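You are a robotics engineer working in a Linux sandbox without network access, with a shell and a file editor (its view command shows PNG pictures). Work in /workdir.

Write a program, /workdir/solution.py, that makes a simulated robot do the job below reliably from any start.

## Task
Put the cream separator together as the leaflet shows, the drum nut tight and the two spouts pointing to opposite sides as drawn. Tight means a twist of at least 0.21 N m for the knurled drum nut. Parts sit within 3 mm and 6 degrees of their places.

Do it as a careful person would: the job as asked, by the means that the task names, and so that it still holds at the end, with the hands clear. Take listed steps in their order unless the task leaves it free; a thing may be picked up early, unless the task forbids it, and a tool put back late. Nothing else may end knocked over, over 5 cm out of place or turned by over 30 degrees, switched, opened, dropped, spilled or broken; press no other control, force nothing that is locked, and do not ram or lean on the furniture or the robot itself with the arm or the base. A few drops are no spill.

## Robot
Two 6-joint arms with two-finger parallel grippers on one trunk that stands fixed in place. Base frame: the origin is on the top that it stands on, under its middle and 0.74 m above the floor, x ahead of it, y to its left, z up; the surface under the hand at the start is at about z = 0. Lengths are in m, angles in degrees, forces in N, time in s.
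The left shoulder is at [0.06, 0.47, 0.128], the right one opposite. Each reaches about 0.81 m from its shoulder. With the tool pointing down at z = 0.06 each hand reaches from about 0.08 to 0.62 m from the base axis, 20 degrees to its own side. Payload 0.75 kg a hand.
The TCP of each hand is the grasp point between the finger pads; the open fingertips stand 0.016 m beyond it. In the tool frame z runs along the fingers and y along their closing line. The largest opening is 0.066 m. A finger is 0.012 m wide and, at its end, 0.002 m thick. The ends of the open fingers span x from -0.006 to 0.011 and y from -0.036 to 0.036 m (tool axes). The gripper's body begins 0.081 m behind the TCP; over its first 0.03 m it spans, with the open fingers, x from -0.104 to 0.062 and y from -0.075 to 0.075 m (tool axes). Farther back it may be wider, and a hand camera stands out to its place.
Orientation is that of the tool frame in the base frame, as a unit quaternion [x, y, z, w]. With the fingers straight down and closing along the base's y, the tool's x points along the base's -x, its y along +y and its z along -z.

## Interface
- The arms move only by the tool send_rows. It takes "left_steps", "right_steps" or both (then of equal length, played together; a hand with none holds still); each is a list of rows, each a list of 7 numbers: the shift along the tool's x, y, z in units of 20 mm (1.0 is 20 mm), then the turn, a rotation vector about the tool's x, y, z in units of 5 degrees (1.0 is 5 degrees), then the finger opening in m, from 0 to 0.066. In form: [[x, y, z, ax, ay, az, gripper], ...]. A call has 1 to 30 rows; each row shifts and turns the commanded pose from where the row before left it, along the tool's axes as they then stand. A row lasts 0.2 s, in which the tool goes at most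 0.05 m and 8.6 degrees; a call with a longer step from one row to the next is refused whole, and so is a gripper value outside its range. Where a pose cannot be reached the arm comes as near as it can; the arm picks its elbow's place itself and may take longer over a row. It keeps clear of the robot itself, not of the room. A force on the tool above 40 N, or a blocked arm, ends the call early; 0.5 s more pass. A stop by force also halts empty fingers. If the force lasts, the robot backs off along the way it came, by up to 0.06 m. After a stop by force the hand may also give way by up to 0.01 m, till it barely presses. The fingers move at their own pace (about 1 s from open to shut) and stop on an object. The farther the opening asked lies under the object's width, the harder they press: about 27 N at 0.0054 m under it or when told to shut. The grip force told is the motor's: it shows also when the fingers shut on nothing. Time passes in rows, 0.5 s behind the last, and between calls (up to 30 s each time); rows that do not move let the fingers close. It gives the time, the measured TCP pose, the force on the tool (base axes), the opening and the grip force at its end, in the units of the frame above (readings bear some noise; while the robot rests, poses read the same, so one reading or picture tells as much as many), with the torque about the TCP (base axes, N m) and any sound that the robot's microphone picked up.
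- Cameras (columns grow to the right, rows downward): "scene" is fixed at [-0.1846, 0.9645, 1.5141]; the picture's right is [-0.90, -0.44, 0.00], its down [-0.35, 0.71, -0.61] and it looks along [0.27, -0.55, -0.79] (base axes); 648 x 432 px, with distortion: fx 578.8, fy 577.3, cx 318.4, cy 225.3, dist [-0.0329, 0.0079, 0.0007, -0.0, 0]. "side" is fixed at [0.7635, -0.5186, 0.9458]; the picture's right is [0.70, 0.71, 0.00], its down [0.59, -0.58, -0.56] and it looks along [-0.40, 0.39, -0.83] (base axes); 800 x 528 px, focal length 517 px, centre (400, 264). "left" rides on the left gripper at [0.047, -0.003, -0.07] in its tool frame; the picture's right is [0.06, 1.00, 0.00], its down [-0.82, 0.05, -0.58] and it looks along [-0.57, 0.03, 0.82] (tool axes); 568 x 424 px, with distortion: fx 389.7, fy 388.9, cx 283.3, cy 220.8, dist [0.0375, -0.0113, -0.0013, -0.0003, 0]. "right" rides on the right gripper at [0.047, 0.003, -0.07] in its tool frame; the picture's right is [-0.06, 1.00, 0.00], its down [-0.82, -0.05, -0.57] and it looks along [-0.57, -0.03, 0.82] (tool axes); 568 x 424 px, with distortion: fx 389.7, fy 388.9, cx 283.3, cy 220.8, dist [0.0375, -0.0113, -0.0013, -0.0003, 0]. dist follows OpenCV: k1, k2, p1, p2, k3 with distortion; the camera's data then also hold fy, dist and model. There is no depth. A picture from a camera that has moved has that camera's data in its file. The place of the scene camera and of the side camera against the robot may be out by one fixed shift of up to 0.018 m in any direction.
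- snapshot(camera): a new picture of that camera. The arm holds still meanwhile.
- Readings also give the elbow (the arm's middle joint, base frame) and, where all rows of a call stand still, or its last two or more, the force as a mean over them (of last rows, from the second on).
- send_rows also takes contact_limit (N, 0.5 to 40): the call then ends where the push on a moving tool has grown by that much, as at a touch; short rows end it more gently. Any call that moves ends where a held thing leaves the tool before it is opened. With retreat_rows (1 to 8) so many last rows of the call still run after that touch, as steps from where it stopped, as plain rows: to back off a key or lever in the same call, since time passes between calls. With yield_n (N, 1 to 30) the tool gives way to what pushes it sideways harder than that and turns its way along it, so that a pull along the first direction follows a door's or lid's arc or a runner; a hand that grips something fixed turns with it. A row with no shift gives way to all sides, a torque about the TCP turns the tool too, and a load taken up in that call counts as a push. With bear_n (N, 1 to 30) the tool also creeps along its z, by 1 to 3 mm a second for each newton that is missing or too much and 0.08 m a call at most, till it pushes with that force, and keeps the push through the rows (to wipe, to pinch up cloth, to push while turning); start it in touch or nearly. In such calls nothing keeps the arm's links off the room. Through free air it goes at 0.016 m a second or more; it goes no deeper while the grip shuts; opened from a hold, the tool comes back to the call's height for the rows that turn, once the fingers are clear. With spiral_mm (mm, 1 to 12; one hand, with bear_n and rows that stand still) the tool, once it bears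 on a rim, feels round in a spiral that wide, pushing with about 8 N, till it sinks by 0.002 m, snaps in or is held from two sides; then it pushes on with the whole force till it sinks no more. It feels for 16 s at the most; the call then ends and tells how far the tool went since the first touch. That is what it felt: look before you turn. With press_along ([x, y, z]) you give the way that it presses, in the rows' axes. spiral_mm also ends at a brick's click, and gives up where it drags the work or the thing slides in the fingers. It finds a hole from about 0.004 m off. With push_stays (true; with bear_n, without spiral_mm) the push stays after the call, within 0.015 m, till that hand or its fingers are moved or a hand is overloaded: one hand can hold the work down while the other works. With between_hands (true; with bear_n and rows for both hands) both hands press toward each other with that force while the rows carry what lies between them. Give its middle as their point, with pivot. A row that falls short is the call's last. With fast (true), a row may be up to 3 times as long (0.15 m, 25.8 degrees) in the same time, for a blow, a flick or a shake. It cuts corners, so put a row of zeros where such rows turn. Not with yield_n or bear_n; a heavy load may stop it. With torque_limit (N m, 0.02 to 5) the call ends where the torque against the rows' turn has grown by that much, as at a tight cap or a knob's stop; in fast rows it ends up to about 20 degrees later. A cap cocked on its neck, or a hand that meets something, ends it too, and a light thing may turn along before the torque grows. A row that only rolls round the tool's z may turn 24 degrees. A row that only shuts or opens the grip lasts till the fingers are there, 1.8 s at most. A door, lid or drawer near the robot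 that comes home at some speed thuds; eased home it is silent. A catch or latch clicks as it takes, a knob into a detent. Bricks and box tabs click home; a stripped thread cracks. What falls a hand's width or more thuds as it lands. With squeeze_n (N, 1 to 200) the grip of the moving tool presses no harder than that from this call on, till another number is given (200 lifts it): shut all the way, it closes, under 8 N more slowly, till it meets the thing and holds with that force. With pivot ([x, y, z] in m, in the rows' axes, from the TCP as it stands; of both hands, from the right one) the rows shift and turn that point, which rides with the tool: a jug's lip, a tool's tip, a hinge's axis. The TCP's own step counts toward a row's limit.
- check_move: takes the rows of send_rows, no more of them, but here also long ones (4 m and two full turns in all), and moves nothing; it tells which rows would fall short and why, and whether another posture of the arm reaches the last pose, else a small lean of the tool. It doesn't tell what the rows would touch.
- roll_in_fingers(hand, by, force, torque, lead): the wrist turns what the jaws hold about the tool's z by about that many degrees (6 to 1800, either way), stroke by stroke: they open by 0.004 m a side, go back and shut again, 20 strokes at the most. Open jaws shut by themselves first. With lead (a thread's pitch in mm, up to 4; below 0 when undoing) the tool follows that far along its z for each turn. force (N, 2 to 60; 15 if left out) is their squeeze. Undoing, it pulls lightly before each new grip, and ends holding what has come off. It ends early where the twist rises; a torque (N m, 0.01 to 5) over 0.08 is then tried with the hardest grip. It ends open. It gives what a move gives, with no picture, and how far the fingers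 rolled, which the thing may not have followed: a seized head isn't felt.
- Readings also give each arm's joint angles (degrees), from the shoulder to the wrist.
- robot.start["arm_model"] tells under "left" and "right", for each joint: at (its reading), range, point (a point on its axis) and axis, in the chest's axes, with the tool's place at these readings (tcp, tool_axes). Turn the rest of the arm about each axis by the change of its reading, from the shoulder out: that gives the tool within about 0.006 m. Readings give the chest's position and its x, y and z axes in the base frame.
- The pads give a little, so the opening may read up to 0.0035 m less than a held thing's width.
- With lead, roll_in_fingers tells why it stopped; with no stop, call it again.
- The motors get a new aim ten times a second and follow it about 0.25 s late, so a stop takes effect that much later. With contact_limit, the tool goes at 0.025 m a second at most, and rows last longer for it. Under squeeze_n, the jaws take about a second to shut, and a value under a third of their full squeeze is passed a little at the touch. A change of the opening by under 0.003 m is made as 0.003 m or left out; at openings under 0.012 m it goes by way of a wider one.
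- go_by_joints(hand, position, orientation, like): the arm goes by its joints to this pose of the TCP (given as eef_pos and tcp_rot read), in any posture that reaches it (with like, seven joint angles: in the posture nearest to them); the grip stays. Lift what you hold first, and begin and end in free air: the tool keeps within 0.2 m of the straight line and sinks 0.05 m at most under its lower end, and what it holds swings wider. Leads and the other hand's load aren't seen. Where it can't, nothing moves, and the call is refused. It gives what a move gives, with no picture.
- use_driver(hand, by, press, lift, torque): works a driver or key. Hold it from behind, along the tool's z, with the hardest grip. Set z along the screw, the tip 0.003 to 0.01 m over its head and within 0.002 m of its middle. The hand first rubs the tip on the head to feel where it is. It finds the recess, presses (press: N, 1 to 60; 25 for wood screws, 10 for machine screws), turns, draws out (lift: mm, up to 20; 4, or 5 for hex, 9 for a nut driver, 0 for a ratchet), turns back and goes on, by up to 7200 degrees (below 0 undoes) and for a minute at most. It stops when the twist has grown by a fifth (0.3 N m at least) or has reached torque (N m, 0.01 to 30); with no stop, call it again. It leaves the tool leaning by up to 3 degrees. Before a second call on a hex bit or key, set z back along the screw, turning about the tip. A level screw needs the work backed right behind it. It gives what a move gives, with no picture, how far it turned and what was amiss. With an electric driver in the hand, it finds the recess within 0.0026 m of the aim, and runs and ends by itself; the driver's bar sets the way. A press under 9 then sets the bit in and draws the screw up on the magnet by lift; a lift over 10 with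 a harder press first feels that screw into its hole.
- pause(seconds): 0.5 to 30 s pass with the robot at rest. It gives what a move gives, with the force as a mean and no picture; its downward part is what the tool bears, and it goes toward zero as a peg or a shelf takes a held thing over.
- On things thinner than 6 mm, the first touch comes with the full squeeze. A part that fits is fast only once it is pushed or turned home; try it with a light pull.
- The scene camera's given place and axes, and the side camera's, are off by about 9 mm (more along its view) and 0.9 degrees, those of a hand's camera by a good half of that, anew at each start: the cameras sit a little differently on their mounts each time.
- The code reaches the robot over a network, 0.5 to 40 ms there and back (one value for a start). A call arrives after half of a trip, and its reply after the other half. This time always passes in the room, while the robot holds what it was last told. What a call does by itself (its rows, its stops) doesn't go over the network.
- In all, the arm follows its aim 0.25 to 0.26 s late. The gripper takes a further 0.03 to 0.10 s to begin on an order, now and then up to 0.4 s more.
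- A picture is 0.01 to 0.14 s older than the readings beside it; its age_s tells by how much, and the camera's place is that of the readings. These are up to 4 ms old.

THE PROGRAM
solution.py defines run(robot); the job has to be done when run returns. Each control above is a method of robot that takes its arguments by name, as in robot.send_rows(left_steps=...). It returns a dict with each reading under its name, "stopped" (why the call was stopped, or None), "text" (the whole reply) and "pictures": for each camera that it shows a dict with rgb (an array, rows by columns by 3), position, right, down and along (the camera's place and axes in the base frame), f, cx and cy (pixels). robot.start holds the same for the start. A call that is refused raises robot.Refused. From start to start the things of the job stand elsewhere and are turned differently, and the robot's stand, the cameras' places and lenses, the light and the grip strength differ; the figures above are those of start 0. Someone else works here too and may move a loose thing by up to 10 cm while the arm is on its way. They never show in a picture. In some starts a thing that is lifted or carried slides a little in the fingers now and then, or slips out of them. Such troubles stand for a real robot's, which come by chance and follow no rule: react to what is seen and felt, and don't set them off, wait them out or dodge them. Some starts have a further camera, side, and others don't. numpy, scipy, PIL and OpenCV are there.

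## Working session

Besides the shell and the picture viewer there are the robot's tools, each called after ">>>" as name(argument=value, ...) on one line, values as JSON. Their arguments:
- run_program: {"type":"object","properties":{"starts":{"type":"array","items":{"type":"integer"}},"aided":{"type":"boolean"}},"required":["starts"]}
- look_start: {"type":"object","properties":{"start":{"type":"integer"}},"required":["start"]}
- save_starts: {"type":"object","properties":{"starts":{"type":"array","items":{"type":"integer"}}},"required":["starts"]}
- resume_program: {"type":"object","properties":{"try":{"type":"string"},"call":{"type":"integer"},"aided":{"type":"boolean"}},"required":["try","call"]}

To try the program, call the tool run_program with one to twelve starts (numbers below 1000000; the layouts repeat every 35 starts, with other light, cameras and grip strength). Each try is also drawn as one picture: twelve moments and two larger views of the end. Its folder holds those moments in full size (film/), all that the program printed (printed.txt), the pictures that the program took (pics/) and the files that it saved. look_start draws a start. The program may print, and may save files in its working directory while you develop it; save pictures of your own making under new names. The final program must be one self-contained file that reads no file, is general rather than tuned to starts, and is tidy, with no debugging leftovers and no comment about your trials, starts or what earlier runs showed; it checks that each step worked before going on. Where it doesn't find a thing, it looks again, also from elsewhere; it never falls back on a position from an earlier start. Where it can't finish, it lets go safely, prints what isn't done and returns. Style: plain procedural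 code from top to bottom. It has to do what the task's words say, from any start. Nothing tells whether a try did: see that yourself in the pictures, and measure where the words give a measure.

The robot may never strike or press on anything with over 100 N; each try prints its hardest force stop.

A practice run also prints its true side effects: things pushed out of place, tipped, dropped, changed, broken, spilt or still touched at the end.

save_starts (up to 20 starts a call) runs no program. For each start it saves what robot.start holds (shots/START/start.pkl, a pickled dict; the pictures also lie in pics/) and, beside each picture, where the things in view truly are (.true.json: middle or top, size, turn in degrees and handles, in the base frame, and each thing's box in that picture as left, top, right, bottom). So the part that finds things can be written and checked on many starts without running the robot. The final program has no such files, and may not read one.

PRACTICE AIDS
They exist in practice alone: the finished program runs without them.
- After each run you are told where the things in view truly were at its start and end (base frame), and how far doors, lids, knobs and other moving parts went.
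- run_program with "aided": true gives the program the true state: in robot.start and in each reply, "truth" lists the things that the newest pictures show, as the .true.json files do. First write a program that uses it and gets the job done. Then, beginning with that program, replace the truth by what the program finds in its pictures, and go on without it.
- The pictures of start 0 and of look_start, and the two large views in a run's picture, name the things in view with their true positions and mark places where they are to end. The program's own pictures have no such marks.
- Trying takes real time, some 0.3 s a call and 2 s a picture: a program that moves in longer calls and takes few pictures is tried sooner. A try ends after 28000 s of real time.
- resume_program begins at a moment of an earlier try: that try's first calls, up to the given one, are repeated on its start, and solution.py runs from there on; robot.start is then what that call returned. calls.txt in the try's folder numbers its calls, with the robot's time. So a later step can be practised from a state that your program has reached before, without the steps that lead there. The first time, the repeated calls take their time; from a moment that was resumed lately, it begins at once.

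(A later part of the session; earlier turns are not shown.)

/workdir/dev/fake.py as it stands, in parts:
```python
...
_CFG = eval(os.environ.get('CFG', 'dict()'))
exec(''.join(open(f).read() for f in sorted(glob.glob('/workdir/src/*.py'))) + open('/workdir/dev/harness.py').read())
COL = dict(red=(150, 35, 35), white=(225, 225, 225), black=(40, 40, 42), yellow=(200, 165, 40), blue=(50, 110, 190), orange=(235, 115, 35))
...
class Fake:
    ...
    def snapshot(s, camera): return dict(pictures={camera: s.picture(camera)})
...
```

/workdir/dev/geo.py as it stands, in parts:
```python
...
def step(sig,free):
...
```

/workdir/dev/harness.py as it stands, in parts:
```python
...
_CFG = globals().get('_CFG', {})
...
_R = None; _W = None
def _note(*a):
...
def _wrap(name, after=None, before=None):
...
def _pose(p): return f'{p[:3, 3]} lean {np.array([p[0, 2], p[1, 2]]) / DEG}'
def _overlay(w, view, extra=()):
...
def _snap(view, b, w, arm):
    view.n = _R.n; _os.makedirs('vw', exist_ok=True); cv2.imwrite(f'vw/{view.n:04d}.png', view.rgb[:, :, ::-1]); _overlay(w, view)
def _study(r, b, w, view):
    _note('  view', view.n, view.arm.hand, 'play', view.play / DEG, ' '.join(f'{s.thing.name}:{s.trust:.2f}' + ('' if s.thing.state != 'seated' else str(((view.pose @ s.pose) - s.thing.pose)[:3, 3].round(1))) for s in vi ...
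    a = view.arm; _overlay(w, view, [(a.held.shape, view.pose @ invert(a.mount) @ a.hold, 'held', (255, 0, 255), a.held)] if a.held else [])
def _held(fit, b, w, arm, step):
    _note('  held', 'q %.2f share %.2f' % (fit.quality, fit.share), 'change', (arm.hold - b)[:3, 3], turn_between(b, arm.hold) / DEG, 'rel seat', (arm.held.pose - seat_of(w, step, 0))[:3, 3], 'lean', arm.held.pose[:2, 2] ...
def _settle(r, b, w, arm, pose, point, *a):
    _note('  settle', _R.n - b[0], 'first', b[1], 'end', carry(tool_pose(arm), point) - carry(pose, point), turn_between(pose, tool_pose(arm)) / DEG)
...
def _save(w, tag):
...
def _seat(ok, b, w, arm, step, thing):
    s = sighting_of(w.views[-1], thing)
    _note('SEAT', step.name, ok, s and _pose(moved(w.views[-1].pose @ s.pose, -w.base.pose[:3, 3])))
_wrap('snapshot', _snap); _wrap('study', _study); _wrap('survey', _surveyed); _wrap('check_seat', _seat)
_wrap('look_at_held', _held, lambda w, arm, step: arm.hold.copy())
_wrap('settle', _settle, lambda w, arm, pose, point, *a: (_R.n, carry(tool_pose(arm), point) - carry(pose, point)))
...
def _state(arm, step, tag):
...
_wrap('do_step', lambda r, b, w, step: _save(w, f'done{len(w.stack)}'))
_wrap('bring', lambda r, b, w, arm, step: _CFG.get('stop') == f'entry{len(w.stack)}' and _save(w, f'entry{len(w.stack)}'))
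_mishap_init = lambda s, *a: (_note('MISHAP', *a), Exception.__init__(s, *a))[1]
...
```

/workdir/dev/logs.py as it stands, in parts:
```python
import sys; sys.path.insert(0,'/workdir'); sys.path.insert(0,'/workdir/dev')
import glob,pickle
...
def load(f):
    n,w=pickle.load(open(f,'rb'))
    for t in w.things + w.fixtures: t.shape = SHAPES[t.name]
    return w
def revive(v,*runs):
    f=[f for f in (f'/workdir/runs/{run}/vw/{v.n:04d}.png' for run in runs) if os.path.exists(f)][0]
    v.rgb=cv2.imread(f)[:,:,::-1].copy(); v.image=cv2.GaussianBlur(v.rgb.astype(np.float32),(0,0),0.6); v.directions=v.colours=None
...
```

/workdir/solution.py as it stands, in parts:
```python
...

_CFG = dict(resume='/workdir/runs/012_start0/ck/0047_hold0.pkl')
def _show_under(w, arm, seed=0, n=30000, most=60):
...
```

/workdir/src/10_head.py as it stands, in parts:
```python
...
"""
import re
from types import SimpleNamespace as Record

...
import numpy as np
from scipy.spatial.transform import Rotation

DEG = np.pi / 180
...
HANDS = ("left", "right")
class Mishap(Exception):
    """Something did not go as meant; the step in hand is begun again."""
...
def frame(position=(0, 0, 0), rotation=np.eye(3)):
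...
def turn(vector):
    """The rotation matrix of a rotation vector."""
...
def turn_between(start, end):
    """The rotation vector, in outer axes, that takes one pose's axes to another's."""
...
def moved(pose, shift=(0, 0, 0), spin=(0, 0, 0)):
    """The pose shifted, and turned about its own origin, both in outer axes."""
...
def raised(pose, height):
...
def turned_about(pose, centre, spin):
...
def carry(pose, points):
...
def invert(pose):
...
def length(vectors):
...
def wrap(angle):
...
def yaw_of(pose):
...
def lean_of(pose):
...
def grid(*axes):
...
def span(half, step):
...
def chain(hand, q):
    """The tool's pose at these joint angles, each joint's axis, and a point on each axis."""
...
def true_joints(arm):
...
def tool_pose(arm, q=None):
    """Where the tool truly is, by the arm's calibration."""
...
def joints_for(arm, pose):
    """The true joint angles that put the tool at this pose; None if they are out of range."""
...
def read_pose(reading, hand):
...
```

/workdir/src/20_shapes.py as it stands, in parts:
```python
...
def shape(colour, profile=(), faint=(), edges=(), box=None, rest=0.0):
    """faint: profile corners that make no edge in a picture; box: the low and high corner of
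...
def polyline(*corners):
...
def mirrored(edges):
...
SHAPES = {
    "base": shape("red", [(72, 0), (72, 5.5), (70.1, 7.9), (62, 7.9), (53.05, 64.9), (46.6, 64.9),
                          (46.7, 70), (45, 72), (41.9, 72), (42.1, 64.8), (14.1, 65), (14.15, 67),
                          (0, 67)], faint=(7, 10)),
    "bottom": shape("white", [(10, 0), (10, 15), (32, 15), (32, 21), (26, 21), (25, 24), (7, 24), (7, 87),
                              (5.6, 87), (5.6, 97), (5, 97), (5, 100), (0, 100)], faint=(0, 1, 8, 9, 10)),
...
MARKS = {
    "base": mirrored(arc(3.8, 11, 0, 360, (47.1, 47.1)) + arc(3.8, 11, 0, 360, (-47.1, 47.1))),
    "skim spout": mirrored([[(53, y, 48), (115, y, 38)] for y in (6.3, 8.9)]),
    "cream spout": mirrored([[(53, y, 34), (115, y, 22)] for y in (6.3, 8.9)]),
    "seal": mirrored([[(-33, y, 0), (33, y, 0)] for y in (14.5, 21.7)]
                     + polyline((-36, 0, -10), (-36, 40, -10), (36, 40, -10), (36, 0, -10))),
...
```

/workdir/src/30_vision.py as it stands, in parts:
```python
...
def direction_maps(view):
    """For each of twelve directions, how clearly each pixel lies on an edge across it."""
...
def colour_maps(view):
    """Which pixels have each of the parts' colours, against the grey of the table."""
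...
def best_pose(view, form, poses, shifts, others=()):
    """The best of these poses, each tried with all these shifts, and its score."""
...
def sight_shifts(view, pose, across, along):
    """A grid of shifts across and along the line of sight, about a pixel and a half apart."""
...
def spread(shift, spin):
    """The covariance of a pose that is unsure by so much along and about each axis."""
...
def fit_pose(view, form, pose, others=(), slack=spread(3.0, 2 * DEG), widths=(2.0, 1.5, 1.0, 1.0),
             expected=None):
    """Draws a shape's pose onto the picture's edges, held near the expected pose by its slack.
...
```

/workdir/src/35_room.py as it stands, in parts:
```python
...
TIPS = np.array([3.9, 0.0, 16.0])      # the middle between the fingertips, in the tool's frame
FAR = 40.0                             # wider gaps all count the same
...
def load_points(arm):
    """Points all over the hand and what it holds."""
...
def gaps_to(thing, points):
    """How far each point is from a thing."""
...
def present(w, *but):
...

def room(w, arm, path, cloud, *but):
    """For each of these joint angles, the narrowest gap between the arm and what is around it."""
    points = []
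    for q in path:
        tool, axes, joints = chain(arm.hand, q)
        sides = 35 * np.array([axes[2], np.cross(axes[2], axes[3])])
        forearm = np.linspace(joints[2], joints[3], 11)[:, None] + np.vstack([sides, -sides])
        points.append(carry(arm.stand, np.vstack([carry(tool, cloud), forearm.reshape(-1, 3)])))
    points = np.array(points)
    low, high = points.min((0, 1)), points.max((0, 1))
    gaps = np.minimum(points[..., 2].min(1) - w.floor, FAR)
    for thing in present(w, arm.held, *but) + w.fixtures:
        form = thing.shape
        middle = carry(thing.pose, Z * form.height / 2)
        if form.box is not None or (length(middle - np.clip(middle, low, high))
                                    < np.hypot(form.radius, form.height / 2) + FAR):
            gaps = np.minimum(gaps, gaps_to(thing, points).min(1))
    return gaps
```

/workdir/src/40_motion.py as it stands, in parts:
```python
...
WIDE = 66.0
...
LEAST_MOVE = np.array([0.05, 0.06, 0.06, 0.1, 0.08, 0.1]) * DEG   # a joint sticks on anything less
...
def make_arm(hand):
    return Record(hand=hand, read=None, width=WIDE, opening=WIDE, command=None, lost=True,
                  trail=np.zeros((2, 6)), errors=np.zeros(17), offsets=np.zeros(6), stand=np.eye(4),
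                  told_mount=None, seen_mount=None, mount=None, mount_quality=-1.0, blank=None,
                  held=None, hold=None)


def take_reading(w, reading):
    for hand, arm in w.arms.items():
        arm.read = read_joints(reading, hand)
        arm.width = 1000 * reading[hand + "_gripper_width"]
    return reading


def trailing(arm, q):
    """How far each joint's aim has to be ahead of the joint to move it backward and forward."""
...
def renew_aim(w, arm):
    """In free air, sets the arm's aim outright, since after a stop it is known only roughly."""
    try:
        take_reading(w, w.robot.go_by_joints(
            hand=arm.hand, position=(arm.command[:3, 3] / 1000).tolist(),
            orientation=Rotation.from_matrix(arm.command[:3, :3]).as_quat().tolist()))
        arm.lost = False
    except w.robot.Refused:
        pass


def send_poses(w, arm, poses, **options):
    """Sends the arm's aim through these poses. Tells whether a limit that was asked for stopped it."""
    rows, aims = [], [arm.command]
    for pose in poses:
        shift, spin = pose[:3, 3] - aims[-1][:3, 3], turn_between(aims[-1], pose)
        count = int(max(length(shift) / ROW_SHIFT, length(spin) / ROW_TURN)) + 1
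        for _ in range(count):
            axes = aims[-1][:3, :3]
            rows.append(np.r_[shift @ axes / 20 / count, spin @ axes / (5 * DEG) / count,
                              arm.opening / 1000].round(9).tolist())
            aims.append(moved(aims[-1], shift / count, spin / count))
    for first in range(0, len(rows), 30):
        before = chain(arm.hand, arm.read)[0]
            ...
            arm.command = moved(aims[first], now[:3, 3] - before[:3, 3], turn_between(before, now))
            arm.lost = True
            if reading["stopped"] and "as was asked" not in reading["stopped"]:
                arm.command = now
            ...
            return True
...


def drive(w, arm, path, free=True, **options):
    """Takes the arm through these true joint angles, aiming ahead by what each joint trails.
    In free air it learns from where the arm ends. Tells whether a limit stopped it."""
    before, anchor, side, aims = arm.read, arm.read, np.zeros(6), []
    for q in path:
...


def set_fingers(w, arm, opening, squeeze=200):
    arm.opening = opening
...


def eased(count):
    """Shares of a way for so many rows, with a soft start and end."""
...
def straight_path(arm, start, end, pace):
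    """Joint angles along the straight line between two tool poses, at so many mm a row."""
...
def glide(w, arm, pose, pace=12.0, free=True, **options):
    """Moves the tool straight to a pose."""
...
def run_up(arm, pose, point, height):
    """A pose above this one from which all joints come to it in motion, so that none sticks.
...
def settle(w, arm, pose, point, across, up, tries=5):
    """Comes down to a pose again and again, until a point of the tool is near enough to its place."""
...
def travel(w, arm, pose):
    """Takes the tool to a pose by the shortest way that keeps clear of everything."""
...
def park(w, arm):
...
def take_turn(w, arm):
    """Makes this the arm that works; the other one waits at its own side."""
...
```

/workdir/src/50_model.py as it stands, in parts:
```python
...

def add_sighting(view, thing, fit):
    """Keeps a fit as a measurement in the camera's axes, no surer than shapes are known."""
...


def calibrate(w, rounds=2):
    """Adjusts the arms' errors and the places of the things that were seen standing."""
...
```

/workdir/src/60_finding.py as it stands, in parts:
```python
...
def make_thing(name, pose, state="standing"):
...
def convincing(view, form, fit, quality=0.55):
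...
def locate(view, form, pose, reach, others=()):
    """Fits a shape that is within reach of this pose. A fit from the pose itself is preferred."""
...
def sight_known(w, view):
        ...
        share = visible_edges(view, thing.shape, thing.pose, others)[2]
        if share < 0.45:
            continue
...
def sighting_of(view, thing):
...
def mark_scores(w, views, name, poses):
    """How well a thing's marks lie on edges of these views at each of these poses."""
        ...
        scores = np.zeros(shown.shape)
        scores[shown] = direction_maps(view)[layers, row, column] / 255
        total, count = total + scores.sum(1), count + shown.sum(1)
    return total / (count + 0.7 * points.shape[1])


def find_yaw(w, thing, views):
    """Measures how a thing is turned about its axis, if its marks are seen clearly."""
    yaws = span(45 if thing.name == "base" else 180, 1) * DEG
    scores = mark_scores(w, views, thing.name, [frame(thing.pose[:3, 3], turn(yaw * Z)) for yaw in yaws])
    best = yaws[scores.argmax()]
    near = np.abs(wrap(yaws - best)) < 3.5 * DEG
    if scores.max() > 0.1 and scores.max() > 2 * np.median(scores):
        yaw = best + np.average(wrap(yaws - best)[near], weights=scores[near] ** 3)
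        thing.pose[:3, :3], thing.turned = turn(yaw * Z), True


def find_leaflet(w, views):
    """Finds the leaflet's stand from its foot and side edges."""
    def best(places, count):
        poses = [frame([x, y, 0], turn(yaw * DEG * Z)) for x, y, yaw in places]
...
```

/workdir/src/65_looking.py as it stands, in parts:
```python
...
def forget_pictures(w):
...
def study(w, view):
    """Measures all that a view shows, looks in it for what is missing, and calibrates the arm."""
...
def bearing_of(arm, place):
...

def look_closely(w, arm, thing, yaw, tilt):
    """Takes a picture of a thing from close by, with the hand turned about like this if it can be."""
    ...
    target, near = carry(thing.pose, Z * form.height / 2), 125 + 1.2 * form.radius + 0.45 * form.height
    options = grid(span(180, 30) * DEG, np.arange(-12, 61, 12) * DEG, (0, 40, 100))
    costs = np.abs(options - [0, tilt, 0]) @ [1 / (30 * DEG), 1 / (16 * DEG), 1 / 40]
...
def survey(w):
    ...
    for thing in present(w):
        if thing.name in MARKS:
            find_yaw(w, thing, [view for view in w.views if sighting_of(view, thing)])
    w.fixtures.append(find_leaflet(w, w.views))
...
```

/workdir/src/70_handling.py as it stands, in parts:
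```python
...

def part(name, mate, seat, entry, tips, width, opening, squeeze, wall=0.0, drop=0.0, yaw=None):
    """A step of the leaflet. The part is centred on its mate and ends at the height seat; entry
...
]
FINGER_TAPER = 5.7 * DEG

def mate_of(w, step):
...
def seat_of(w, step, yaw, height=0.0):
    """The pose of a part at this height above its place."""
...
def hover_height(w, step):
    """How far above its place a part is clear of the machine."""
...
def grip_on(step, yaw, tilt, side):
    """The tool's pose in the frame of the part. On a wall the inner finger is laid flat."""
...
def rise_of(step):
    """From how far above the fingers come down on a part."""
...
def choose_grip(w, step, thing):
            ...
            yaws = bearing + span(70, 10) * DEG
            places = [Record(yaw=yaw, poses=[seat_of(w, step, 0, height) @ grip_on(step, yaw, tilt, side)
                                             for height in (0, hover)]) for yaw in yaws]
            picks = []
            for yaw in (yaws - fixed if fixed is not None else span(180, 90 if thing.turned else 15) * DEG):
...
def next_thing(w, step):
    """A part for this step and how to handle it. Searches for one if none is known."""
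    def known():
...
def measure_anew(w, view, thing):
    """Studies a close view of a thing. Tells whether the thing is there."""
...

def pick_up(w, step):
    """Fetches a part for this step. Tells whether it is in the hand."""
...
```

```bash
cd /workdir; cp -r src dev/src_bak1; python - <<'E'
def sub(f,a,b):
    s=open(f).read(); assert s.count(a)==1,(f,a,s.count(a)); open(f,'w').write(s.replace(a,b))
def between(f,a,b,new):
    s=open(f).read(); i=s.index(a); j=s.index(b,i) if b else len(s); open(f,'w').write(s[:i]+new+s[j:])
f='src/10_head.py'
sub(f,'import re\n','')
sub(f,'from scipy.spatial.transform import Rotation','from scipy.spatial import cKDTree\nfrom scipy.spatial.transform import Rotation')
f='src/20_shapes.py'
sub(f,'''    "skim spout": mirrored(''','''    "bottom": (polyline(*[(10.8 * x, 10.8 * y, 0) for x, y in ((1, 1), (-1, 1), (-1, -1), (1, -1), (1, 1))])
               + mirrored([[(x, 10.8, z), (x, 10.8, z + 5)] for x in (-10.8, 10.8) for z in (0, 2, 4, 6, 8, 10)])),
    "skim spout": mirrored(''')
f='src/35_room.py'
between(f,'def room(',None,'''def other_arm(w, arm):
    return w.arms[HANDS[1 - HANDS.index(arm.hand)]]


def arm_points(arm, q, cloud):
    """Points all over the forearm, and those of a cloud that rides with the tool."""
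    tool, axes, joints = chain(arm.hand, q)
    sides = 35 * np.array([axes[2], np.cross(axes[2], axes[3])])
    forearm = np.linspace(joints[2], joints[3], 11)[:, None] + np.vstack([sides, -sides])
    return carry(arm.stand, np.vstack([carry(tool, cloud), forearm.reshape(-1, 3)]))


def room(w, arm, path, cloud, *but):
    """For each of these joint angles, the narrowest gap between the arm and what is around it."""
    points = np.array([arm_points(arm, q, cloud) for q in path])
    low, high = points.min((0, 1)), points.max((0, 1))
    gaps = np.minimum(points[..., 2].min(1) - w.floor, FAR)
    for thing in present(w, arm.held, *but) + w.fixtures:
        form = thing.shape
        middle = carry(thing.pose, Z * form.height / 2)
        if form.box is not None or (length(middle - np.clip(middle, low, high))
                                    < np.hypot(form.radius, form.height / 2) + FAR):
            gaps = np.minimum(gaps, gaps_to(thing, points).min(1))
    other = other_arm(w, arm)
    if other.held:
        tree = cKDTree(arm_points(other, true_joints(other), load_points(other)))
        gaps = np.minimum(gaps, tree.query(points, distance_upper_bound=2 * FAR)[0].min(1) - 20)
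    return gaps
''')
f='src/40_motion.py'
sub(f,'''                  trail=np.zeros((2, 6)), errors=np.zeros(17), offsets=np.zeros(6), stand=np.eye(4),
                  told_mount=None, seen_mount=None, mount=None, mount_quality=-1.0, blank=None,
                  held=None, hold=None)''','''                  goal=None, side=np.zeros(6), trail=np.zeros((2, 6)), twist=0.0,
                  errors=np.zeros(17), offsets=np.zeros(6), stand=np.eye(4),
                  told_mount=None, seen_mount=None, mount=None, mount_quality=-1.0, blank=None,
                  held=None, hold=None, unsure=None)''')
sub(f,'''        arm.width = 1000 * reading[hand + "_gripper_width"]
''','''        arm.width = 1000 * reading[hand + "_gripper_width"]
        arm.twist = read_pose(reading, hand)[:3, 2] @ reading[hand + "_moment"]
''')
sub(f,'''        arm.lost = False
''','''        arm.lost, arm.goal = False, None
''')
sub(f,'''            arm.lost = True
''','''            arm.lost, arm.goal = True, None
''')
between(f,'    before, anchor, side, aims =','def set_fingers','''    if arm.goal is None:
        arm.goal, arm.side = arm.read, np.zeros(6)
    before, aims = arm.goal, []
    for q in path:
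        goal = q - arm.offsets
        going = np.abs(goal - arm.goal) > LEAST_MOVE
        arm.goal, arm.side = np.where(going, goal, arm.goal), np.where(going, np.sign(goal - arm.goal), arm.side)
        back, forth = trailing(arm, goal)
        aims.append(goal + (forth + back) / 2 + arm.side * (forth - back) / 2)
    stopped = send_poses(w, arm, [chain(arm.hand, aim)[0] for aim in aims + aims[-1:]], **options)
    if free and not arm.lost:
        miss = np.clip(goal - arm.read, -DEG, DEG) * (arm.goal != before)
        far = np.abs(goal - before).max() > 10 * DEG
        arm.trail += np.where([arm.side < 0, arm.side > 0], 0.6, 0.3 if far else 0.0) * miss
    return stopped


''')
f='src/50_model.py'
between(f,'def add_sighting','def calibrate','''def make_sighting(view, thing, fit):
    """A fit as a measurement in the camera's axes, no surer than shapes are known."""
    ray = fit.pose[:3, 3] - view.pose[:3, 3]
    floor = spread(0.1 + 0.0004 * length(ray), 0.25 * DEG)
    floor[:3, :3] += np.outer(ray, ray) * 0.004 ** 2
    weight = np.linalg.solve(np.eye(6) + fit.information @ floor, fit.information)
    axes = np.kron(np.eye(2), view.pose[:3, :3])
    return Record(thing=thing, pose=invert(view.pose) @ fit.unbiased, weight=axes.T @ weight @ axes, trust=1.0)


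def add_sighting(view, thing, fit):
    view.sightings.append(make_sighting(view, thing, fit))


''')
f='src/60_finding.py'
sub(f,'        if share < 0.45:','        if share < (0.25 if thing.state == "seated" else 0.45):')
sub(f,'''        scores[shown] = direction_maps(view)[layers, row, column] / 255
''','''        scores[shown] = direction_maps(view)[layers, row, column] / 255
        if SHAPES[name].colour in ("blue", "yellow"):
            tinted = cv2.dilate(colour_maps(view)[SHAPES[name].colour].astype(np.uint8), np.ones((5, 5)))
            scores[shown] *= tinted[row, column]
''')
between(f,'def find_yaw','def find_leaflet','''def find_yaw(w, thing, views):
    """Turns a thing about its axis to where its marks are seen. Tells whether they are, clearly."""
    yaws = span(45 if thing.name in ("base", "bottom") else 180, 1) * DEG
    scores = mark_scores(w, views, thing.name, [thing.pose @ frame(rotation=turn(yaw * Z)) for yaw in yaws])
    best = yaws[scores.argmax()]
    near = np.abs(wrap(yaws - best)) < 3.5 * DEG
    if scores.max() < max(0.1, 2 * np.median(scores)):
        return False
    yaw = best + np.average(wrap(yaws - best)[near], weights=scores[near] ** 3)
    thing.pose[:3, :3], thing.turned = thing.pose[:3, :3] @ turn(yaw * Z), True
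    return True


''')
f='src/65_looking.py'
between(f,'def look_closely','    options =','''def look_closely(w, arm, thing, yaw, tilt, level=0.5, back=0.0):
    """Takes a picture of a thing from close by, with the hand turned about like this if it can be.
    The camera aims at this share of the thing's height and stands so much farther back."""
    form, best = thing.shape, (np.inf, None)
    target = carry(thing.pose, Z * form.height * level)
    near = 125 + 1.2 * form.radius + 0.45 * form.height + back
''')
sub(f,'''        if thing.name in MARKS:
''','''        if thing.name in MARKS and thing.name != "bottom":
''')
f='src/70_handling.py'
between(f,'def part(','FINGER_TAPER','''def part(name, mate, seat, entry, tips, width, opening, squeeze, wall=0.0, drop=0.0, yaw=None, stroke=0.0):
    """A step of the leaflet. The part is centred on its mate and ends at the height seat; entry
    above that it begins to be guided, and drop above that it is let go. The fingertips take it
    at the height tips of the part: across its middle, or by its wall at this radius. It ends
    turned by yaw against the base, and the hand has to be able to turn it by stroke there."""
    return Record(**locals())


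STEPS = [
    part("bottom", "base", 67, 13, tips=50, width=14, opening=40, squeeze=200, stroke=90 * DEG),
    part("seal", "bottom", 88, 3.5, tips=1.2, width=3.7, opening=16, squeeze=8, wall=28, drop=3.5),
    part("distributor", "bottom", 91, 76, tips=44, width=20.2, opening=44, squeeze=20),
    *[part("disc", "distributor", 93 + 2.2 * k, 40 - 2.2 * k, tips=-3, width=51, opening=64, squeeze=9, drop=4.5)
      for k in range(8)],
    part("top disc", "distributor", 110.6, 23, tips=17, width=27.6, opening=46, squeeze=20),
    part("hood", "bottom", 92, 21, tips=56, width=36.2, opening=54, squeeze=25),
    part("nut", "hood", 154, 13, tips=6.5, width=32, opening=48, squeeze=14, drop=9, stroke=100 * DEG),
    part("skim spout", "base", 65, 7, tips=57.5, width=7.6, opening=24, squeeze=200, wall=47.3, yaw=90 * DEG),
    part("cream spout", "skim spout", 125, 7, tips=43.5, width=7.6, opening=24, squeeze=200, wall=47.3,
         yaw=-90 * DEG),
    part("chamber", "cream spout", 171, 7, tips=22, width=4.2, opening=22, squeeze=200, wall=49),
    part("float", "chamber", 183, 8, tips=15, width=16, opening=34, squeeze=15),
    part("bowl", "chamber", 201, 8, tips=48, width=3.7, opening=24, squeeze=200, wall=84.1),
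    part("tap", "bowl", 205, 24, tips=69, width=22, opening=44, squeeze=15),
]
''')
sub(f,'''            places = [Record(yaw=yaw, poses=[seat_of(w, step, 0, height) @ grip_on(step, yaw, tilt, side)
                                             for height in (0, hover)]) for yaw in yaws]
''','''            places = [Record(yaw=yaw, poses=[seat_of(w, step, swing, height) @ grip_on(step, yaw, tilt, side)
                                             for swing in {-step.stroke / 2, 0, step.stroke / 2}
                                             for height in (step.drop, hover)]) for yaw in yaws]
''')
between(f,'def pick_up(',None,'''def grip_spread(arm, shift, spin):
    """The covariance of a hold that is unsure by a shift at the fingertips and a turn about them."""
    lever = np.eye(6)
    lever[:3, 3:] = np.cross(np.eye(3), arm.hold[:3, 3] - TIPS).T
    return lever @ spread(shift, spin) @ lever.T


def gripping(arm, step):
    """Whether the fingers have closed on something as wide as the part."""
    return max(step.width - 4.5, 1.0) < arm.width < step.width + 5


def pick_up(w, step):
    """Fetches a part for this step. Tells whether it is in the hand."""
    thing, plan = next_thing(w, step)
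    arm, mate = take_turn(w, plan.arm), mate_of(w, step)
    if w.measured is not arm:
        measure_anew(w, look_closely(w, arm, mate, plan.place_yaw, plan.tilt), mate)
        w.measured = arm
    view = look_closely(w, arm, thing, plan.pick_yaw, plan.tilt)
    if not measure_anew(w, view, thing):
        thing.state = "gone"
        study(w, view)
        return False
    pose, arm.opening = thing.pose @ plan.grip, step.opening
    travel(w, arm, run_up(arm, pose, TIPS, rise_of(step)))
    if glide(w, arm, pose, 5, contact_limit=16):
        raise Mishap(f"the fingers came down on the {step.name}")
    settle(w, arm, pose, TIPS, 1.2, 1.0, 3)
    hold = invert(tool_pose(arm)) @ thing.pose
    set_fingers(w, arm, 0, step.squeeze)
    if not gripping(arm, step):
        raise Mishap(f"the fingers did not get the {step.name}")
    if thing.shape.rest:
        w.fixtures.append(make_thing("seal stand" if step.name == "seal" else "peg", frame([*thing.pose[:2, 3], 0])))
    thing.state = "gone"
    arm.held, w.plan = make_thing(step.name, thing.pose.copy(), "held"), plan
    arm.hold = moved(hold, Y * (invert(plan.grip) - hold)[1, 3])
    arm.unsure = grip_spread(arm, 0.6, np.array([3 if step.wall else 1, 1.5, 1]) * DEG)
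    w.things.append(arm.held)
    glide(w, arm, raised(pose, 28), 7)
    return True


def measure_hold(w, arm, step, view):
    """Refines how the part sits in the hand, from a view of either hand."""
    thing, tool = arm.held, tool_pose(arm)
    form, expected = thing.shape, tool @ arm.hold
    swings = grid(span(6 if step.wall else 0, 6), span(20, 4), [0]) * DEG
    slid, _ = best_pose(view, form, [tool @ turned_about(arm.hold, TIPS, swing) for swing in swings],
                        sight_shifts(view, expected, 5, 5))
    fit, rival = locate(view, form, expected, 3), locate(view, form, slid, 3)
    if fit is None or (rival and rival.quality > fit.quality + 0.05):
        fit = rival
    if not convincing(view, form, fit, 0.45):
        raise Mishap(f"the {step.name} is not seen in the hand")
    thing.pose, sighting = fit.pose, make_sighting(view, thing, fit)
    camera = invert(tool_pose(arm)) @ study(w, view).pose
    seen, axes = camera @ sighting.pose, np.kron(np.eye(2), camera[:3, :3])
    weight = axes @ sighting.weight @ axes.T
    gap = np.r_[(seen - arm.hold)[:3, 3], np.cross(arm.hold[:3, 2], seen[:3, 2])]
    for unsure in (arm.unsure + grip_spread(arm, 0.2, 0.3 * DEG), grip_spread(arm, 4.0, 10 * DEG)):
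        gain = np.linalg.solve(np.eye(6) + weight @ unsure, weight)
        if gap @ gain @ gap < 20:
            break
    change = unsure @ gain @ gap
    arm.hold, arm.unsure = moved(arm.hold, change[:3], change[3:]), unsure - unsure @ gain @ unsure
    thing.pose = tool_pose(arm) @ arm.hold
    return fit


def look_from_aside(w, arm, step):
    """Has the other hand look at the held part. That also shows how the drum bottom's square hub is turned."""
    other, thing = other_arm(w, arm), arm.held
    try:
        view = look_closely(w, other, thing, bearing_of(other, thing.pose[:3, 3]), 56 * DEG, 0.1)
        measure_hold(w, arm, step, view)
        if step.name == "bottom" and find_yaw(w, thing, [view]):
            arm.hold = invert(tool_pose(arm)) @ thing.pose
            w.plan.seat_yaw = w.plan.place_yaw - yaw_of(invert(arm.hold))
    finally:
        park(w, other)


def holding_at(w, arm, step, height):
    """The tool's pose that has the held part upright at this height above its place."""
    return seat_of(w, step, w.plan.seat_yaw, height) @ invert(arm.hold)


def height_above(arm, step):
    """How far the held part is above its place."""
    return carry(tool_pose(arm), arm.hold[:3, 3])[2] - step.seat


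def bring(w, arm, step, aside):
    """Brings the held part to just above where it begins to be guided."""
    hover = hover_height(w, step)
    for _ in range(3):
        travel(w, arm, holding_at(w, arm, step, hover))
        measure_hold(w, arm, step, snapshot(w, arm))
        if lean_of(arm.held.pose) < 2 * DEG:
            break
    if aside:
        look_from_aside(w, arm, step)
    over, entry = holding_at(w, arm, step, hover - 3), holding_at(w, arm, step, step.entry + 3)
    start = run_up(arm, entry, arm.hold[:3, 3], 9)
    drive(w, arm, straight_path(arm, tool_pose(arm), over, 5) + straight_path(arm, over, start, 10)
          + straight_path(arm, start, entry, 3.5))
    settle(w, arm, entry, arm.hold[:3, 3], 0.5, 2.0)


def lower(w, arm, step, start, end):
    """Lowers the held part between two heights above its place. Tells whether it gets there."""
    path = straight_path(arm, holding_at(w, arm, step, start), holding_at(w, arm, step, end), 3.5 + (start - end) / 12)
    drive(w, arm, path, False, **({"contact_limit": 18} if start - end > 12 else {}))
    return height_above(arm, step) < max(end, 0) + 2.5


def feel_around(w, arm, step):
    """Seeks the way in for a part that has come down on an edge. Tells whether it sank."""
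    before = height_above(arm, step)
    send_poses(w, arm, [arm.command] * 2, bear_n=6, spiral_mm=3, press_along=(-tool_pose(arm)[2, :3]).tolist())
    return height_above(arm, step) < before - 1.5


def put_in(w, arm, step):
    """Lowers the part in short stages, so that it does not press hard where it catches. Tells
    whether it gets down."""
    end, start = step.drop or -1.5, step.entry + 3
    for stop in [stop for stop in (*(step.entry - np.array([4.5, 11, 17.5])), 6) if stop > end + 1.5] + [end]:
        if stop < start:
            if not lower(w, arm, step, start, stop) and not feel_around(w, arm, step):
                return False
            start = stop
    return height_above(arm, step) < step.drop + 2.5


def swing(w, arm, start, centre, angle, pace, sink=0.0):
    """Turns the tool from this pose about an upright axis, by pace a row, and lets it sink."""
    path = [joints_for(arm, raised(turned_about(start, centre, share * angle * Z), -share * sink))
            for share in eased(int(abs(angle) / pace + 2.2))]
    if any(q is None for q in path):
        raise Mishap("a turn is out of reach")
    drive(w, arm, path, False)


def let_go(w, arm, step):
    """Opens the fingers and lifts them off the part."""
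    thing, pose = arm.held, tool_pose(arm)
    thing.pose = pose @ arm.hold
    set_fingers(w, arm, min(step.width + (8 if step.wall else 14), WIDE))
    arm.held = None
    glide(w, arm, raised(pose, rise_of(step)), 7)
    return thing


def check_seat(w, arm, step, thing):
    """Looks at a part that was let go. Tells whether it sits in its place."""
    thing.pose = seat_of(w, step, w.plan.seat_yaw)
    view = look_closely(w, arm, thing, w.plan.place_yaw, w.plan.tilt)
    study(w, view)
    fit = fit_pose(view, thing.shape, thing.pose, present(w, thing), spread([0.8, 0.8, 4], 3 * DEG),
                   (3, 2.5, 2, 1.5, 1, 1))
    if not convincing(view, thing.shape, fit, 0.45):
        return False
    thing.pose[:3, 3], thing.state = fit.pose[:3, 3], "seated"
    add_sighting(view, thing, fit)
    calibrate(w)
    w.measured = arm
    return True


def do_step(w, step):
    while not (w.working.held or pick_up(w, step)):
        pass
    arm = w.working
    for attempt in range(4):
        bring(w, arm, step, attempt > 0 or step.name == "bottom")
        if put_in(w, arm, step):
            break
        glide(w, arm, raised(tool_pose(arm), hover_height(w, step) - height_above(arm, step)), 6, False)
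    else:
        raise Mishap(f"the {step.name} does not go in")
    thing = let_go(w, arm, step)
    if not check_seat(w, arm, step, thing):
        raise Mishap(f"the {step.name} does not sit in its place")
    w.stack.append(thing)
    forget_pictures(w)
''')
sub(f,'''            w.plan.seat_yaw = w.plan.place_yaw - yaw_of(invert(arm.hold))
''','''            square = yaw_of(w.base.pose)
            turned = w.plan.seat_yaw + yaw_of(thing.pose) - before
            w.plan.seat_yaw = square + np.round((turned - square) / (90 * DEG)) * 90 * DEG
''')
sub(f,'''        if step.name == "bottom" and find_yaw''','''        before = yaw_of(thing.pose)
        if step.name == "bottom" and find_yaw''')
f='dev/harness.py'
between(f,'def _held(','def _settle','''def _held(fit, b, w, arm, step, view):
    view.held = (step.name, invert(view.pose) @ arm.held.pose)
    _note('  held', view.arm.hand, 'q %.2f share %.2f' % (fit.quality, fit.share), 'change', (arm.hold - b)[:3, 3], turn_between(b, arm.hold) / DEG, 'fit-hold', (fit.unbiased - arm.held.pose)[:3, 3], 'lean', arm.held.pose[:2, 2] / DEG, 'w', arm.width)
    _overlay(w, view, [(arm.held.shape, arm.held.pose, 'held', (255, 0, 255), arm.held)])
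''')
sub(f,"""    a = view.arm; _overlay(w, view, [(a.held.shape, view.pose @ invert(a.mount) @ a.hold, 'held', (255, 0, 255), a.held)] if a.held else [])""","    _overlay(w, view)")
sub(f,"_wrap('look_at_held', _held, lambda w, arm, step: arm.hold.copy())","""_wrap('measure_hold', _held, lambda w, arm, *a: arm.hold.copy())
_wrap('find_yaw', lambda r, b, w, thing, views: _note('  yaw', thing.name, r, b / DEG, '->', yaw_of(thing.pose) / DEG), lambda w, thing, views: yaw_of(thing.pose))
_wrap('feel_around', lambda r, b, w, arm, step: _state(arm, step, f'spiral {r}'))""")
sub(f,"view.n = _R.n;","view.n, view.width = _R.n, arm.width;")
sub(f,"""    _note('SEAT', step.name, ok, s and _pose(moved(w.views[-1].pose @ s.pose, -w.base.pose[:3, 3])))""","""    _note('SEAT', step.name, ok, step.seat, (thing.pose - w.base.pose)[:3, 3], 'free', s and _pose(moved(w.views[-1].pose @ s.pose, -w.base.pose[:3, 3]))); _overlay(w, w.views[-1])""")
sub(f,"lambda r, b, w, arm, step: _CFG.get('stop') == f'entry{len(w.stack)}' and _save(w, f'entry{len(w.stack)}')","lambda r, b, w, *a: _save(w, f'entry{len(w.stack)}')")
sub(f,"""    for t in w.things + w.fixtures: t.shape = SHAPES[t.name]
""","""    for t in w.things + w.fixtures: t.shape = SHAPES[t.name]
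    for h, a in w.arms.items():
        for k, v in vars(make_arm(h)).items(): vars(a).setdefault(k, v)
""")
E
cat > /tmp/b.py <<'E'
import sys; sys.path.insert(0,'/workdir/dev')
from logs import *
w=load('runs/015_start0/ck/0063_end.pkl'); arm=w.working; V={v.n:v for v in w.views}
v=revive(V[60],'015_start0'); th=arm.held; th.pose=V[61].pose@invert(arm.mount)@arm.hold
fit=locate(v,th.shape,th.pose,4); th.pose=fit.pose
yaws=span(45,1)*DEG; sc=mark_scores(w,[v],'bottom',[th.pose@frame(rotation=turn(y*Z)) for y in yaws]); print(yaw_of(th.pose)/DEG,sc.round(2)); print(find_yaw(w,th,[v]),yaw_of(th.pose)/DEG)
for t in present(w):
    if 'spout' in t.name:
        vs=[revive(v,'012_start0','015_start0') for v in w.views if sighting_of(v,t) and v.n<48]; print(t.name,[v.n for v in vs],find_yaw(w,t,vs),yaw_of(t.pose)/DEG)
E
python /tmp/b.py; sed -n 1,200p dev/fake.py | head -150
```

```text
-2.941646892678962 [0.06 0.06 0.06 0.06 0.06 0.06 0.05 0.05 0.06 0.06 0.06 0.05 0.05 0.05 0.05 0.05 0.05 0.05 0.06 0.07 0.08 0.1  0.11 0.11 0.11 0.11 0.1  0.1  0.09 0.07 0.06 0.05 0.06 0.06 0.06 0.06 0.06 0.07 0.08 0.09 0.1  0.12 0.14
 0.16 0.18 0.21 0.21 0.22 0.21 0.2  0.17 0.15 0.12 0.1  0.09 0.08 0.08 0.09 0.09 0.06 0.06 0.06 0.07 0.06 0.06 0.07 0.07 0.08 0.08 0.1  0.11 0.12 0.13 0.14 0.14 0.14 0.14 0.13 0.12 0.1  0.09 0.08 0.07 0.07 0.06 0.06
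 0.06 0.06 0.06 0.06 0.06]
True -1.0470935578805058
skim spout [8, 10] False 25.21185473431933
cream spout [23, 35, 39] True -88.16029490906035
"""Offline stand-in for the robot (own renderer, no physics), for testing the program's logic."""
import sys, os, pickle, shutil, json
sys.path.insert(0, '/workdir/dev')
import glob
_CFG = eval(os.environ.get('CFG', 'dict()'))
exec(''.join(open(f).read() for f in sorted(glob.glob('/workdir/src/*.py'))) + open('/workdir/dev/harness.py').read())
COL = dict(red=(150, 35, 35), white=(225, 225, 225), black=(40, 40, 42), yellow=(200, 165, 40), blue=(50, 110, 190), orange=(235, 115, 35))
def quads(form):
    Q = []; a = np.linspace(0, 2 * np.pi, 41); c = np.c_[np.cos(a), np.sin(a), 0 * a]
    P = form.profile
    for p0, p1 in zip(P, P[1:]):
        L = np.linspace(p0, p1, int(length(p1 - p0) / 12) + 2)
        for (r0, z0), (r1, z1) in zip(L, L[1:]):
            A, B = c * r0 + z0 * Z, c * r1 + z1 * Z; Q.append(np.stack([A[:-1], A[1:], B[1:], B[:-1]], 1))
    return np.concatenate(Q)
def boxq(lo, hi):
    g = grid(*zip(lo, hi)); return g[[[0, 1, 3, 2], [4, 6, 7, 5], [0, 4, 5, 1], [2, 3, 7, 6], [0, 2, 6, 4], [1, 5, 7, 3]]]
class Fake:
    class Refused(Exception): pass
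    def __init__(s, lay, seed=0):
        s.rng = np.random.default_rng(seed); s.t = 0; s.things = []; s.arms = {}; s.seated = []; s.worst = (99, None)
        for n, x, y, yaw in lay['things']:
            t = make_thing(n, frame([x, y, SHAPES[n].rest], turn(yaw * DEG * Z))); t.q = quads(t.shape); s.things.append(t)
            if 'spout' in n:
                e = np.array(MARKS[n], float); t.q = np.concatenate([t.q, [[e[0][0], e[0][1], e[1][1], e[1][0]], [e[3][0], e[3][1], e[2][1], e[2][0]], [e[2][0], e[2][1], e[0][1], e[0][0]] - 7 * Z]])
            if n == 'seal':
                k = make_thing('seal stand', t.pose @ frame([0, 0, -16])); k.q = np.concatenate([boxq((-36, -40, 0), (36, 40, 6))]); k.low = True; s.things.append(k)
        x, y, yaw = lay['leaflet']; t = make_thing('leaflet', frame([x, y, 0], turn(yaw * DEG * Z) @ LEAFLET_LEAN))
        t.q = np.array([[(0, a, b), (0, a, b + 29), (0, a + 42, b + 29), (0, a + 42, b)] for a in range(-210, 210, 42) for b in range(0, 290, 29)], float); s.things.append(t)
        s.base = s.things[[t.name for t in s.things].index('base')]
        S = pickle.load(open('/workdir/shots/0/start.pkl', 'rb'))
        for h in HANDS:
            a = make_arm(h); a.read = read_joints(S, h); a.command = chain(h, a.read)[0]; a.offsets = s.rng.normal(0, 1.8, 6) * DEG
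            a.pic = {k: v for k, v in S['pictures'][h].items() if k != 'rgb'}; a.told_mount = invert(a.command) @ make_view(S['pictures'][h]).told
            a.mount = moved(a.told_mount, s.rng.normal(0, 3, 3), s.rng.normal(0, .2, 3) * DEG); a.trail = s.rng.normal(0, .08, 6) * DEG * np.ones((2, 1)); s.arms[h] = a
        s.start = s.reply(); s.start['pictures'] = {h: s.picture(h) for h in HANDS}
    def picture(s, h):
        a = s.arms[h]; told = chain(h, a.read)[0] @ a.told_mount; p = dict(a.pic, position=told[:3, 3] / 1000, right=told[:3, 0], down=told[:3, 1], along=told[:3, 2], rgb=np.zeros((424, 568, 3), np.uint8))
        v = make_view(p); v.pose = tool_pose(a) @ a.mount; eye = v.pose[:3, 3]; im = np.full((424 * 3, 568 * 3, 3), 128, np.uint8); Q = []; C = []; D = []
        for t in s.things:
            q = carry(t.pose, t.q); n = unit(np.cross(q[:, 2] - q[:, 0], q[:, 3] - q[:, 1])); ok = (local(v.pose, q)[..., 2].min(1) > 15) & ((n * (eye - q[:, 0])).sum(1) > 0)
            Q.append(q[ok]); C.append(np.outer(.7 + .28 * n[ok] @ unit(np.array([.3, .2, 1])), COL[t.shape.colour])); D.append(length(q[ok].mean(1) - eye) + 200 * hasattr(t, 'low'))
        Q, C, D = map(np.concatenate, (Q, C, D)); px = project(v, Q); ok = (px.max(1) > 0).all(1) & (px.min(1) < v.size).all(1) & (np.abs(px).max((1, 2)) < 1500)
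        px = (((px + .5) * 3 - .5) * 16).round().astype(np.int32)
        for i in np.flatnonzero(ok)[np.argsort(-D[ok])]: cv2.fillConvexPoly(im, px[i], C[i].tolist(), 8, 4)
        v.pose = a.mount; c = finger_corners(a.width)
        for side in (1, -1): cv2.fillPoly(im, [(((project(v, np.vstack([c[0] + [[0, 60, -40], [3, 60, -14], [3, 6.3, -14]], c, c[-1] + [[-9, 2.5, -24], [0, 60, -24]]]) * [1, side, 1]) + .5) * 3 - .5) * 16).round().astype(np.int32)], (30, 30, 30), 8, 4)
        im = cv2.GaussianBlur(cv2.resize(im, (568, 424), interpolation=cv2.INTER_AREA), (0, 0), .6)
        p['rgb'] = np.clip(im + s.rng.normal(0, 1.5, im.shape), 0, 255).astype(np.uint8); return p
    def reply(s, stopped=None):
        r = dict(t=round(s.t, 1), stopped=stopped, text='', pictures={})
        for h, a in s.arms.items():
            p = chain(h, a.read)[0]; j = a.read / DEG * JOINT_SIGNS[h]
            r.update({h + '_eef_pos': p[:3, 3] / 1000, h + '_tcp_rot': Rotation.from_matrix(p[:3, :3]).as_quat(), h + '_force': [0, 0, 0], h + '_moment': [0, 0, 0], h + '_gripper_width': a.width / 1000, h + '_grip_force': 0, h + '_joint angles': np.r_[j[:2], 0, j[2:]]})
        return r
    def snapshot(s, camera): return dict(pictures={camera: s.picture(camera)})
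    def follow(s, a):
        aim = unchain(a.hand, a.command); assert aim is not None and (aim > JOINT_RANGE[0]).all() and (aim < JOINT_RANGE[1]).all(), ('unreachable aim', aim)
        back, forth = trailing(a, aim); q = np.clip(a.read, aim - forth, aim - back); a.read = q + (q != a.read) * s.rng.normal(0, .04, 6) * DEG
        if a.held: a.held.pose = tool_pose(a) @ a.hold
        W = Record(things=[t for t in s.things if t.name != 'seal stand'], fixtures=[], floor=-5)
        near = [t for t in s.things if length(t.pose[:2, 3] - carry(tool_pose(a), TIPS)[:2]) < t.shape.radius + 3]
        g = room(W, a, [true_joints(a)], load_points(a) if not s.base in near else hand_points(a.width, False), *[t for t in near if t.state == 'standing' or a.held is None])[0]
        if g < s.worst[0]: s.worst = (round(float(g), 1), _R.n)
    def go_by_joints(s, hand, position, orientation):
        a = s.arms[hand]; a.command = frame(1000 * np.array(position), Rotation.from_quat(orientation).as_matrix()); s.follow(a); s.t += 1; return s.reply()
    def step_of(s, t): return [k for k in STEPS if k.name == t.name][sum(u.name == t.name for u in s.seated if u is not t) if t.name == 'disc' else 0]
    def send_rows(s, left_steps=None, right_steps=None, **k):
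        a = s.arms['left' if left_steps else 'right']; rows = left_steps or right_steps; assert len(rows) <= 30; s.t += .5
        for i, r in enumerate(rows):
            assert length(np.array(r[:3])) <= 2.5 and length(np.array(r[3:6])) <= 1.72; old = a.read
            a.command = a.command @ frame(np.array(r[:3]) * 20, turn(np.array(r[3:6]) * 5 * DEG)); s.follow(a); s.t += .2 + (len(rows) == 1)
            want = r[6] * 1000; tips = carry(tool_pose(a), TIPS)
            if a.held and want > a.width:
                t = a.held; a.held = None; t.state = 'standing'; off = length((t.pose - s.base.pose)[:2, 3])
                if off < 3: t.pose = frame([*s.base.pose[:2, 3], s.step_of(t).seat], turn(yaw_of(t.pose) * Z)); t.state = 'seated'; s.seated += [t] * (not any(t is u for u in s.seated))
                else: t.pose = frame([*t.pose[:2, 3], 0], turn(yaw_of(t.pose) * Z)); print('put down', t.name, off)
            if not a.held and want == 0:
                for t in s.things:
                    if any(k.name == t.name for k in STEPS):
                        st = s.step_of(t); p = local(t.pose, tips)
                        if abs(length(p[:2]) - st.wall) < 4 and abs(p[2] - st.tips) < 3 and (not a.held or t.pose[2, 3] > a.held.pose[2, 3]): a.held, a.hold, a.width = t, invert(tool_pose(a)) @ t.pose, st.width - 1
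            if not a.held: a.width = want
            elif length((a.held.pose - s.base.pose)[:2, 3]) < 3 and a.held.pose[2, 3] < s.step_of(a.held).seat - .3:
                d = s.step_of(a.held).seat - a.held.pose[2, 3]; a.read = unchain(a.hand, raised(chain(a.hand, a.read)[0], d)); a.held.pose = tool_pose(a) @ a.hold
                if 'contact_limit' in k:
                    a.command[2, 3] = chain(a.hand, a.read)[0][2, 3]; return s.reply(f"stopped in row {i + 1}: the force on the tool changed by as much as was asked; the commanded pose now lies on the row's line")
        return s.reply()
if __name__ == '__main__':
    LAY = json.load(open('/workdir/dev/layouts.json'))
    for k in sys.argv[1:]:
        d = f'/tmp/fake{k}'; shutil.rmtree(d, ignore_errors=True); os.makedirs(d); os.chdir(d); f = Fake(LAY[k], int(k)); run(f); print(k, 'closest', f.worst)
```

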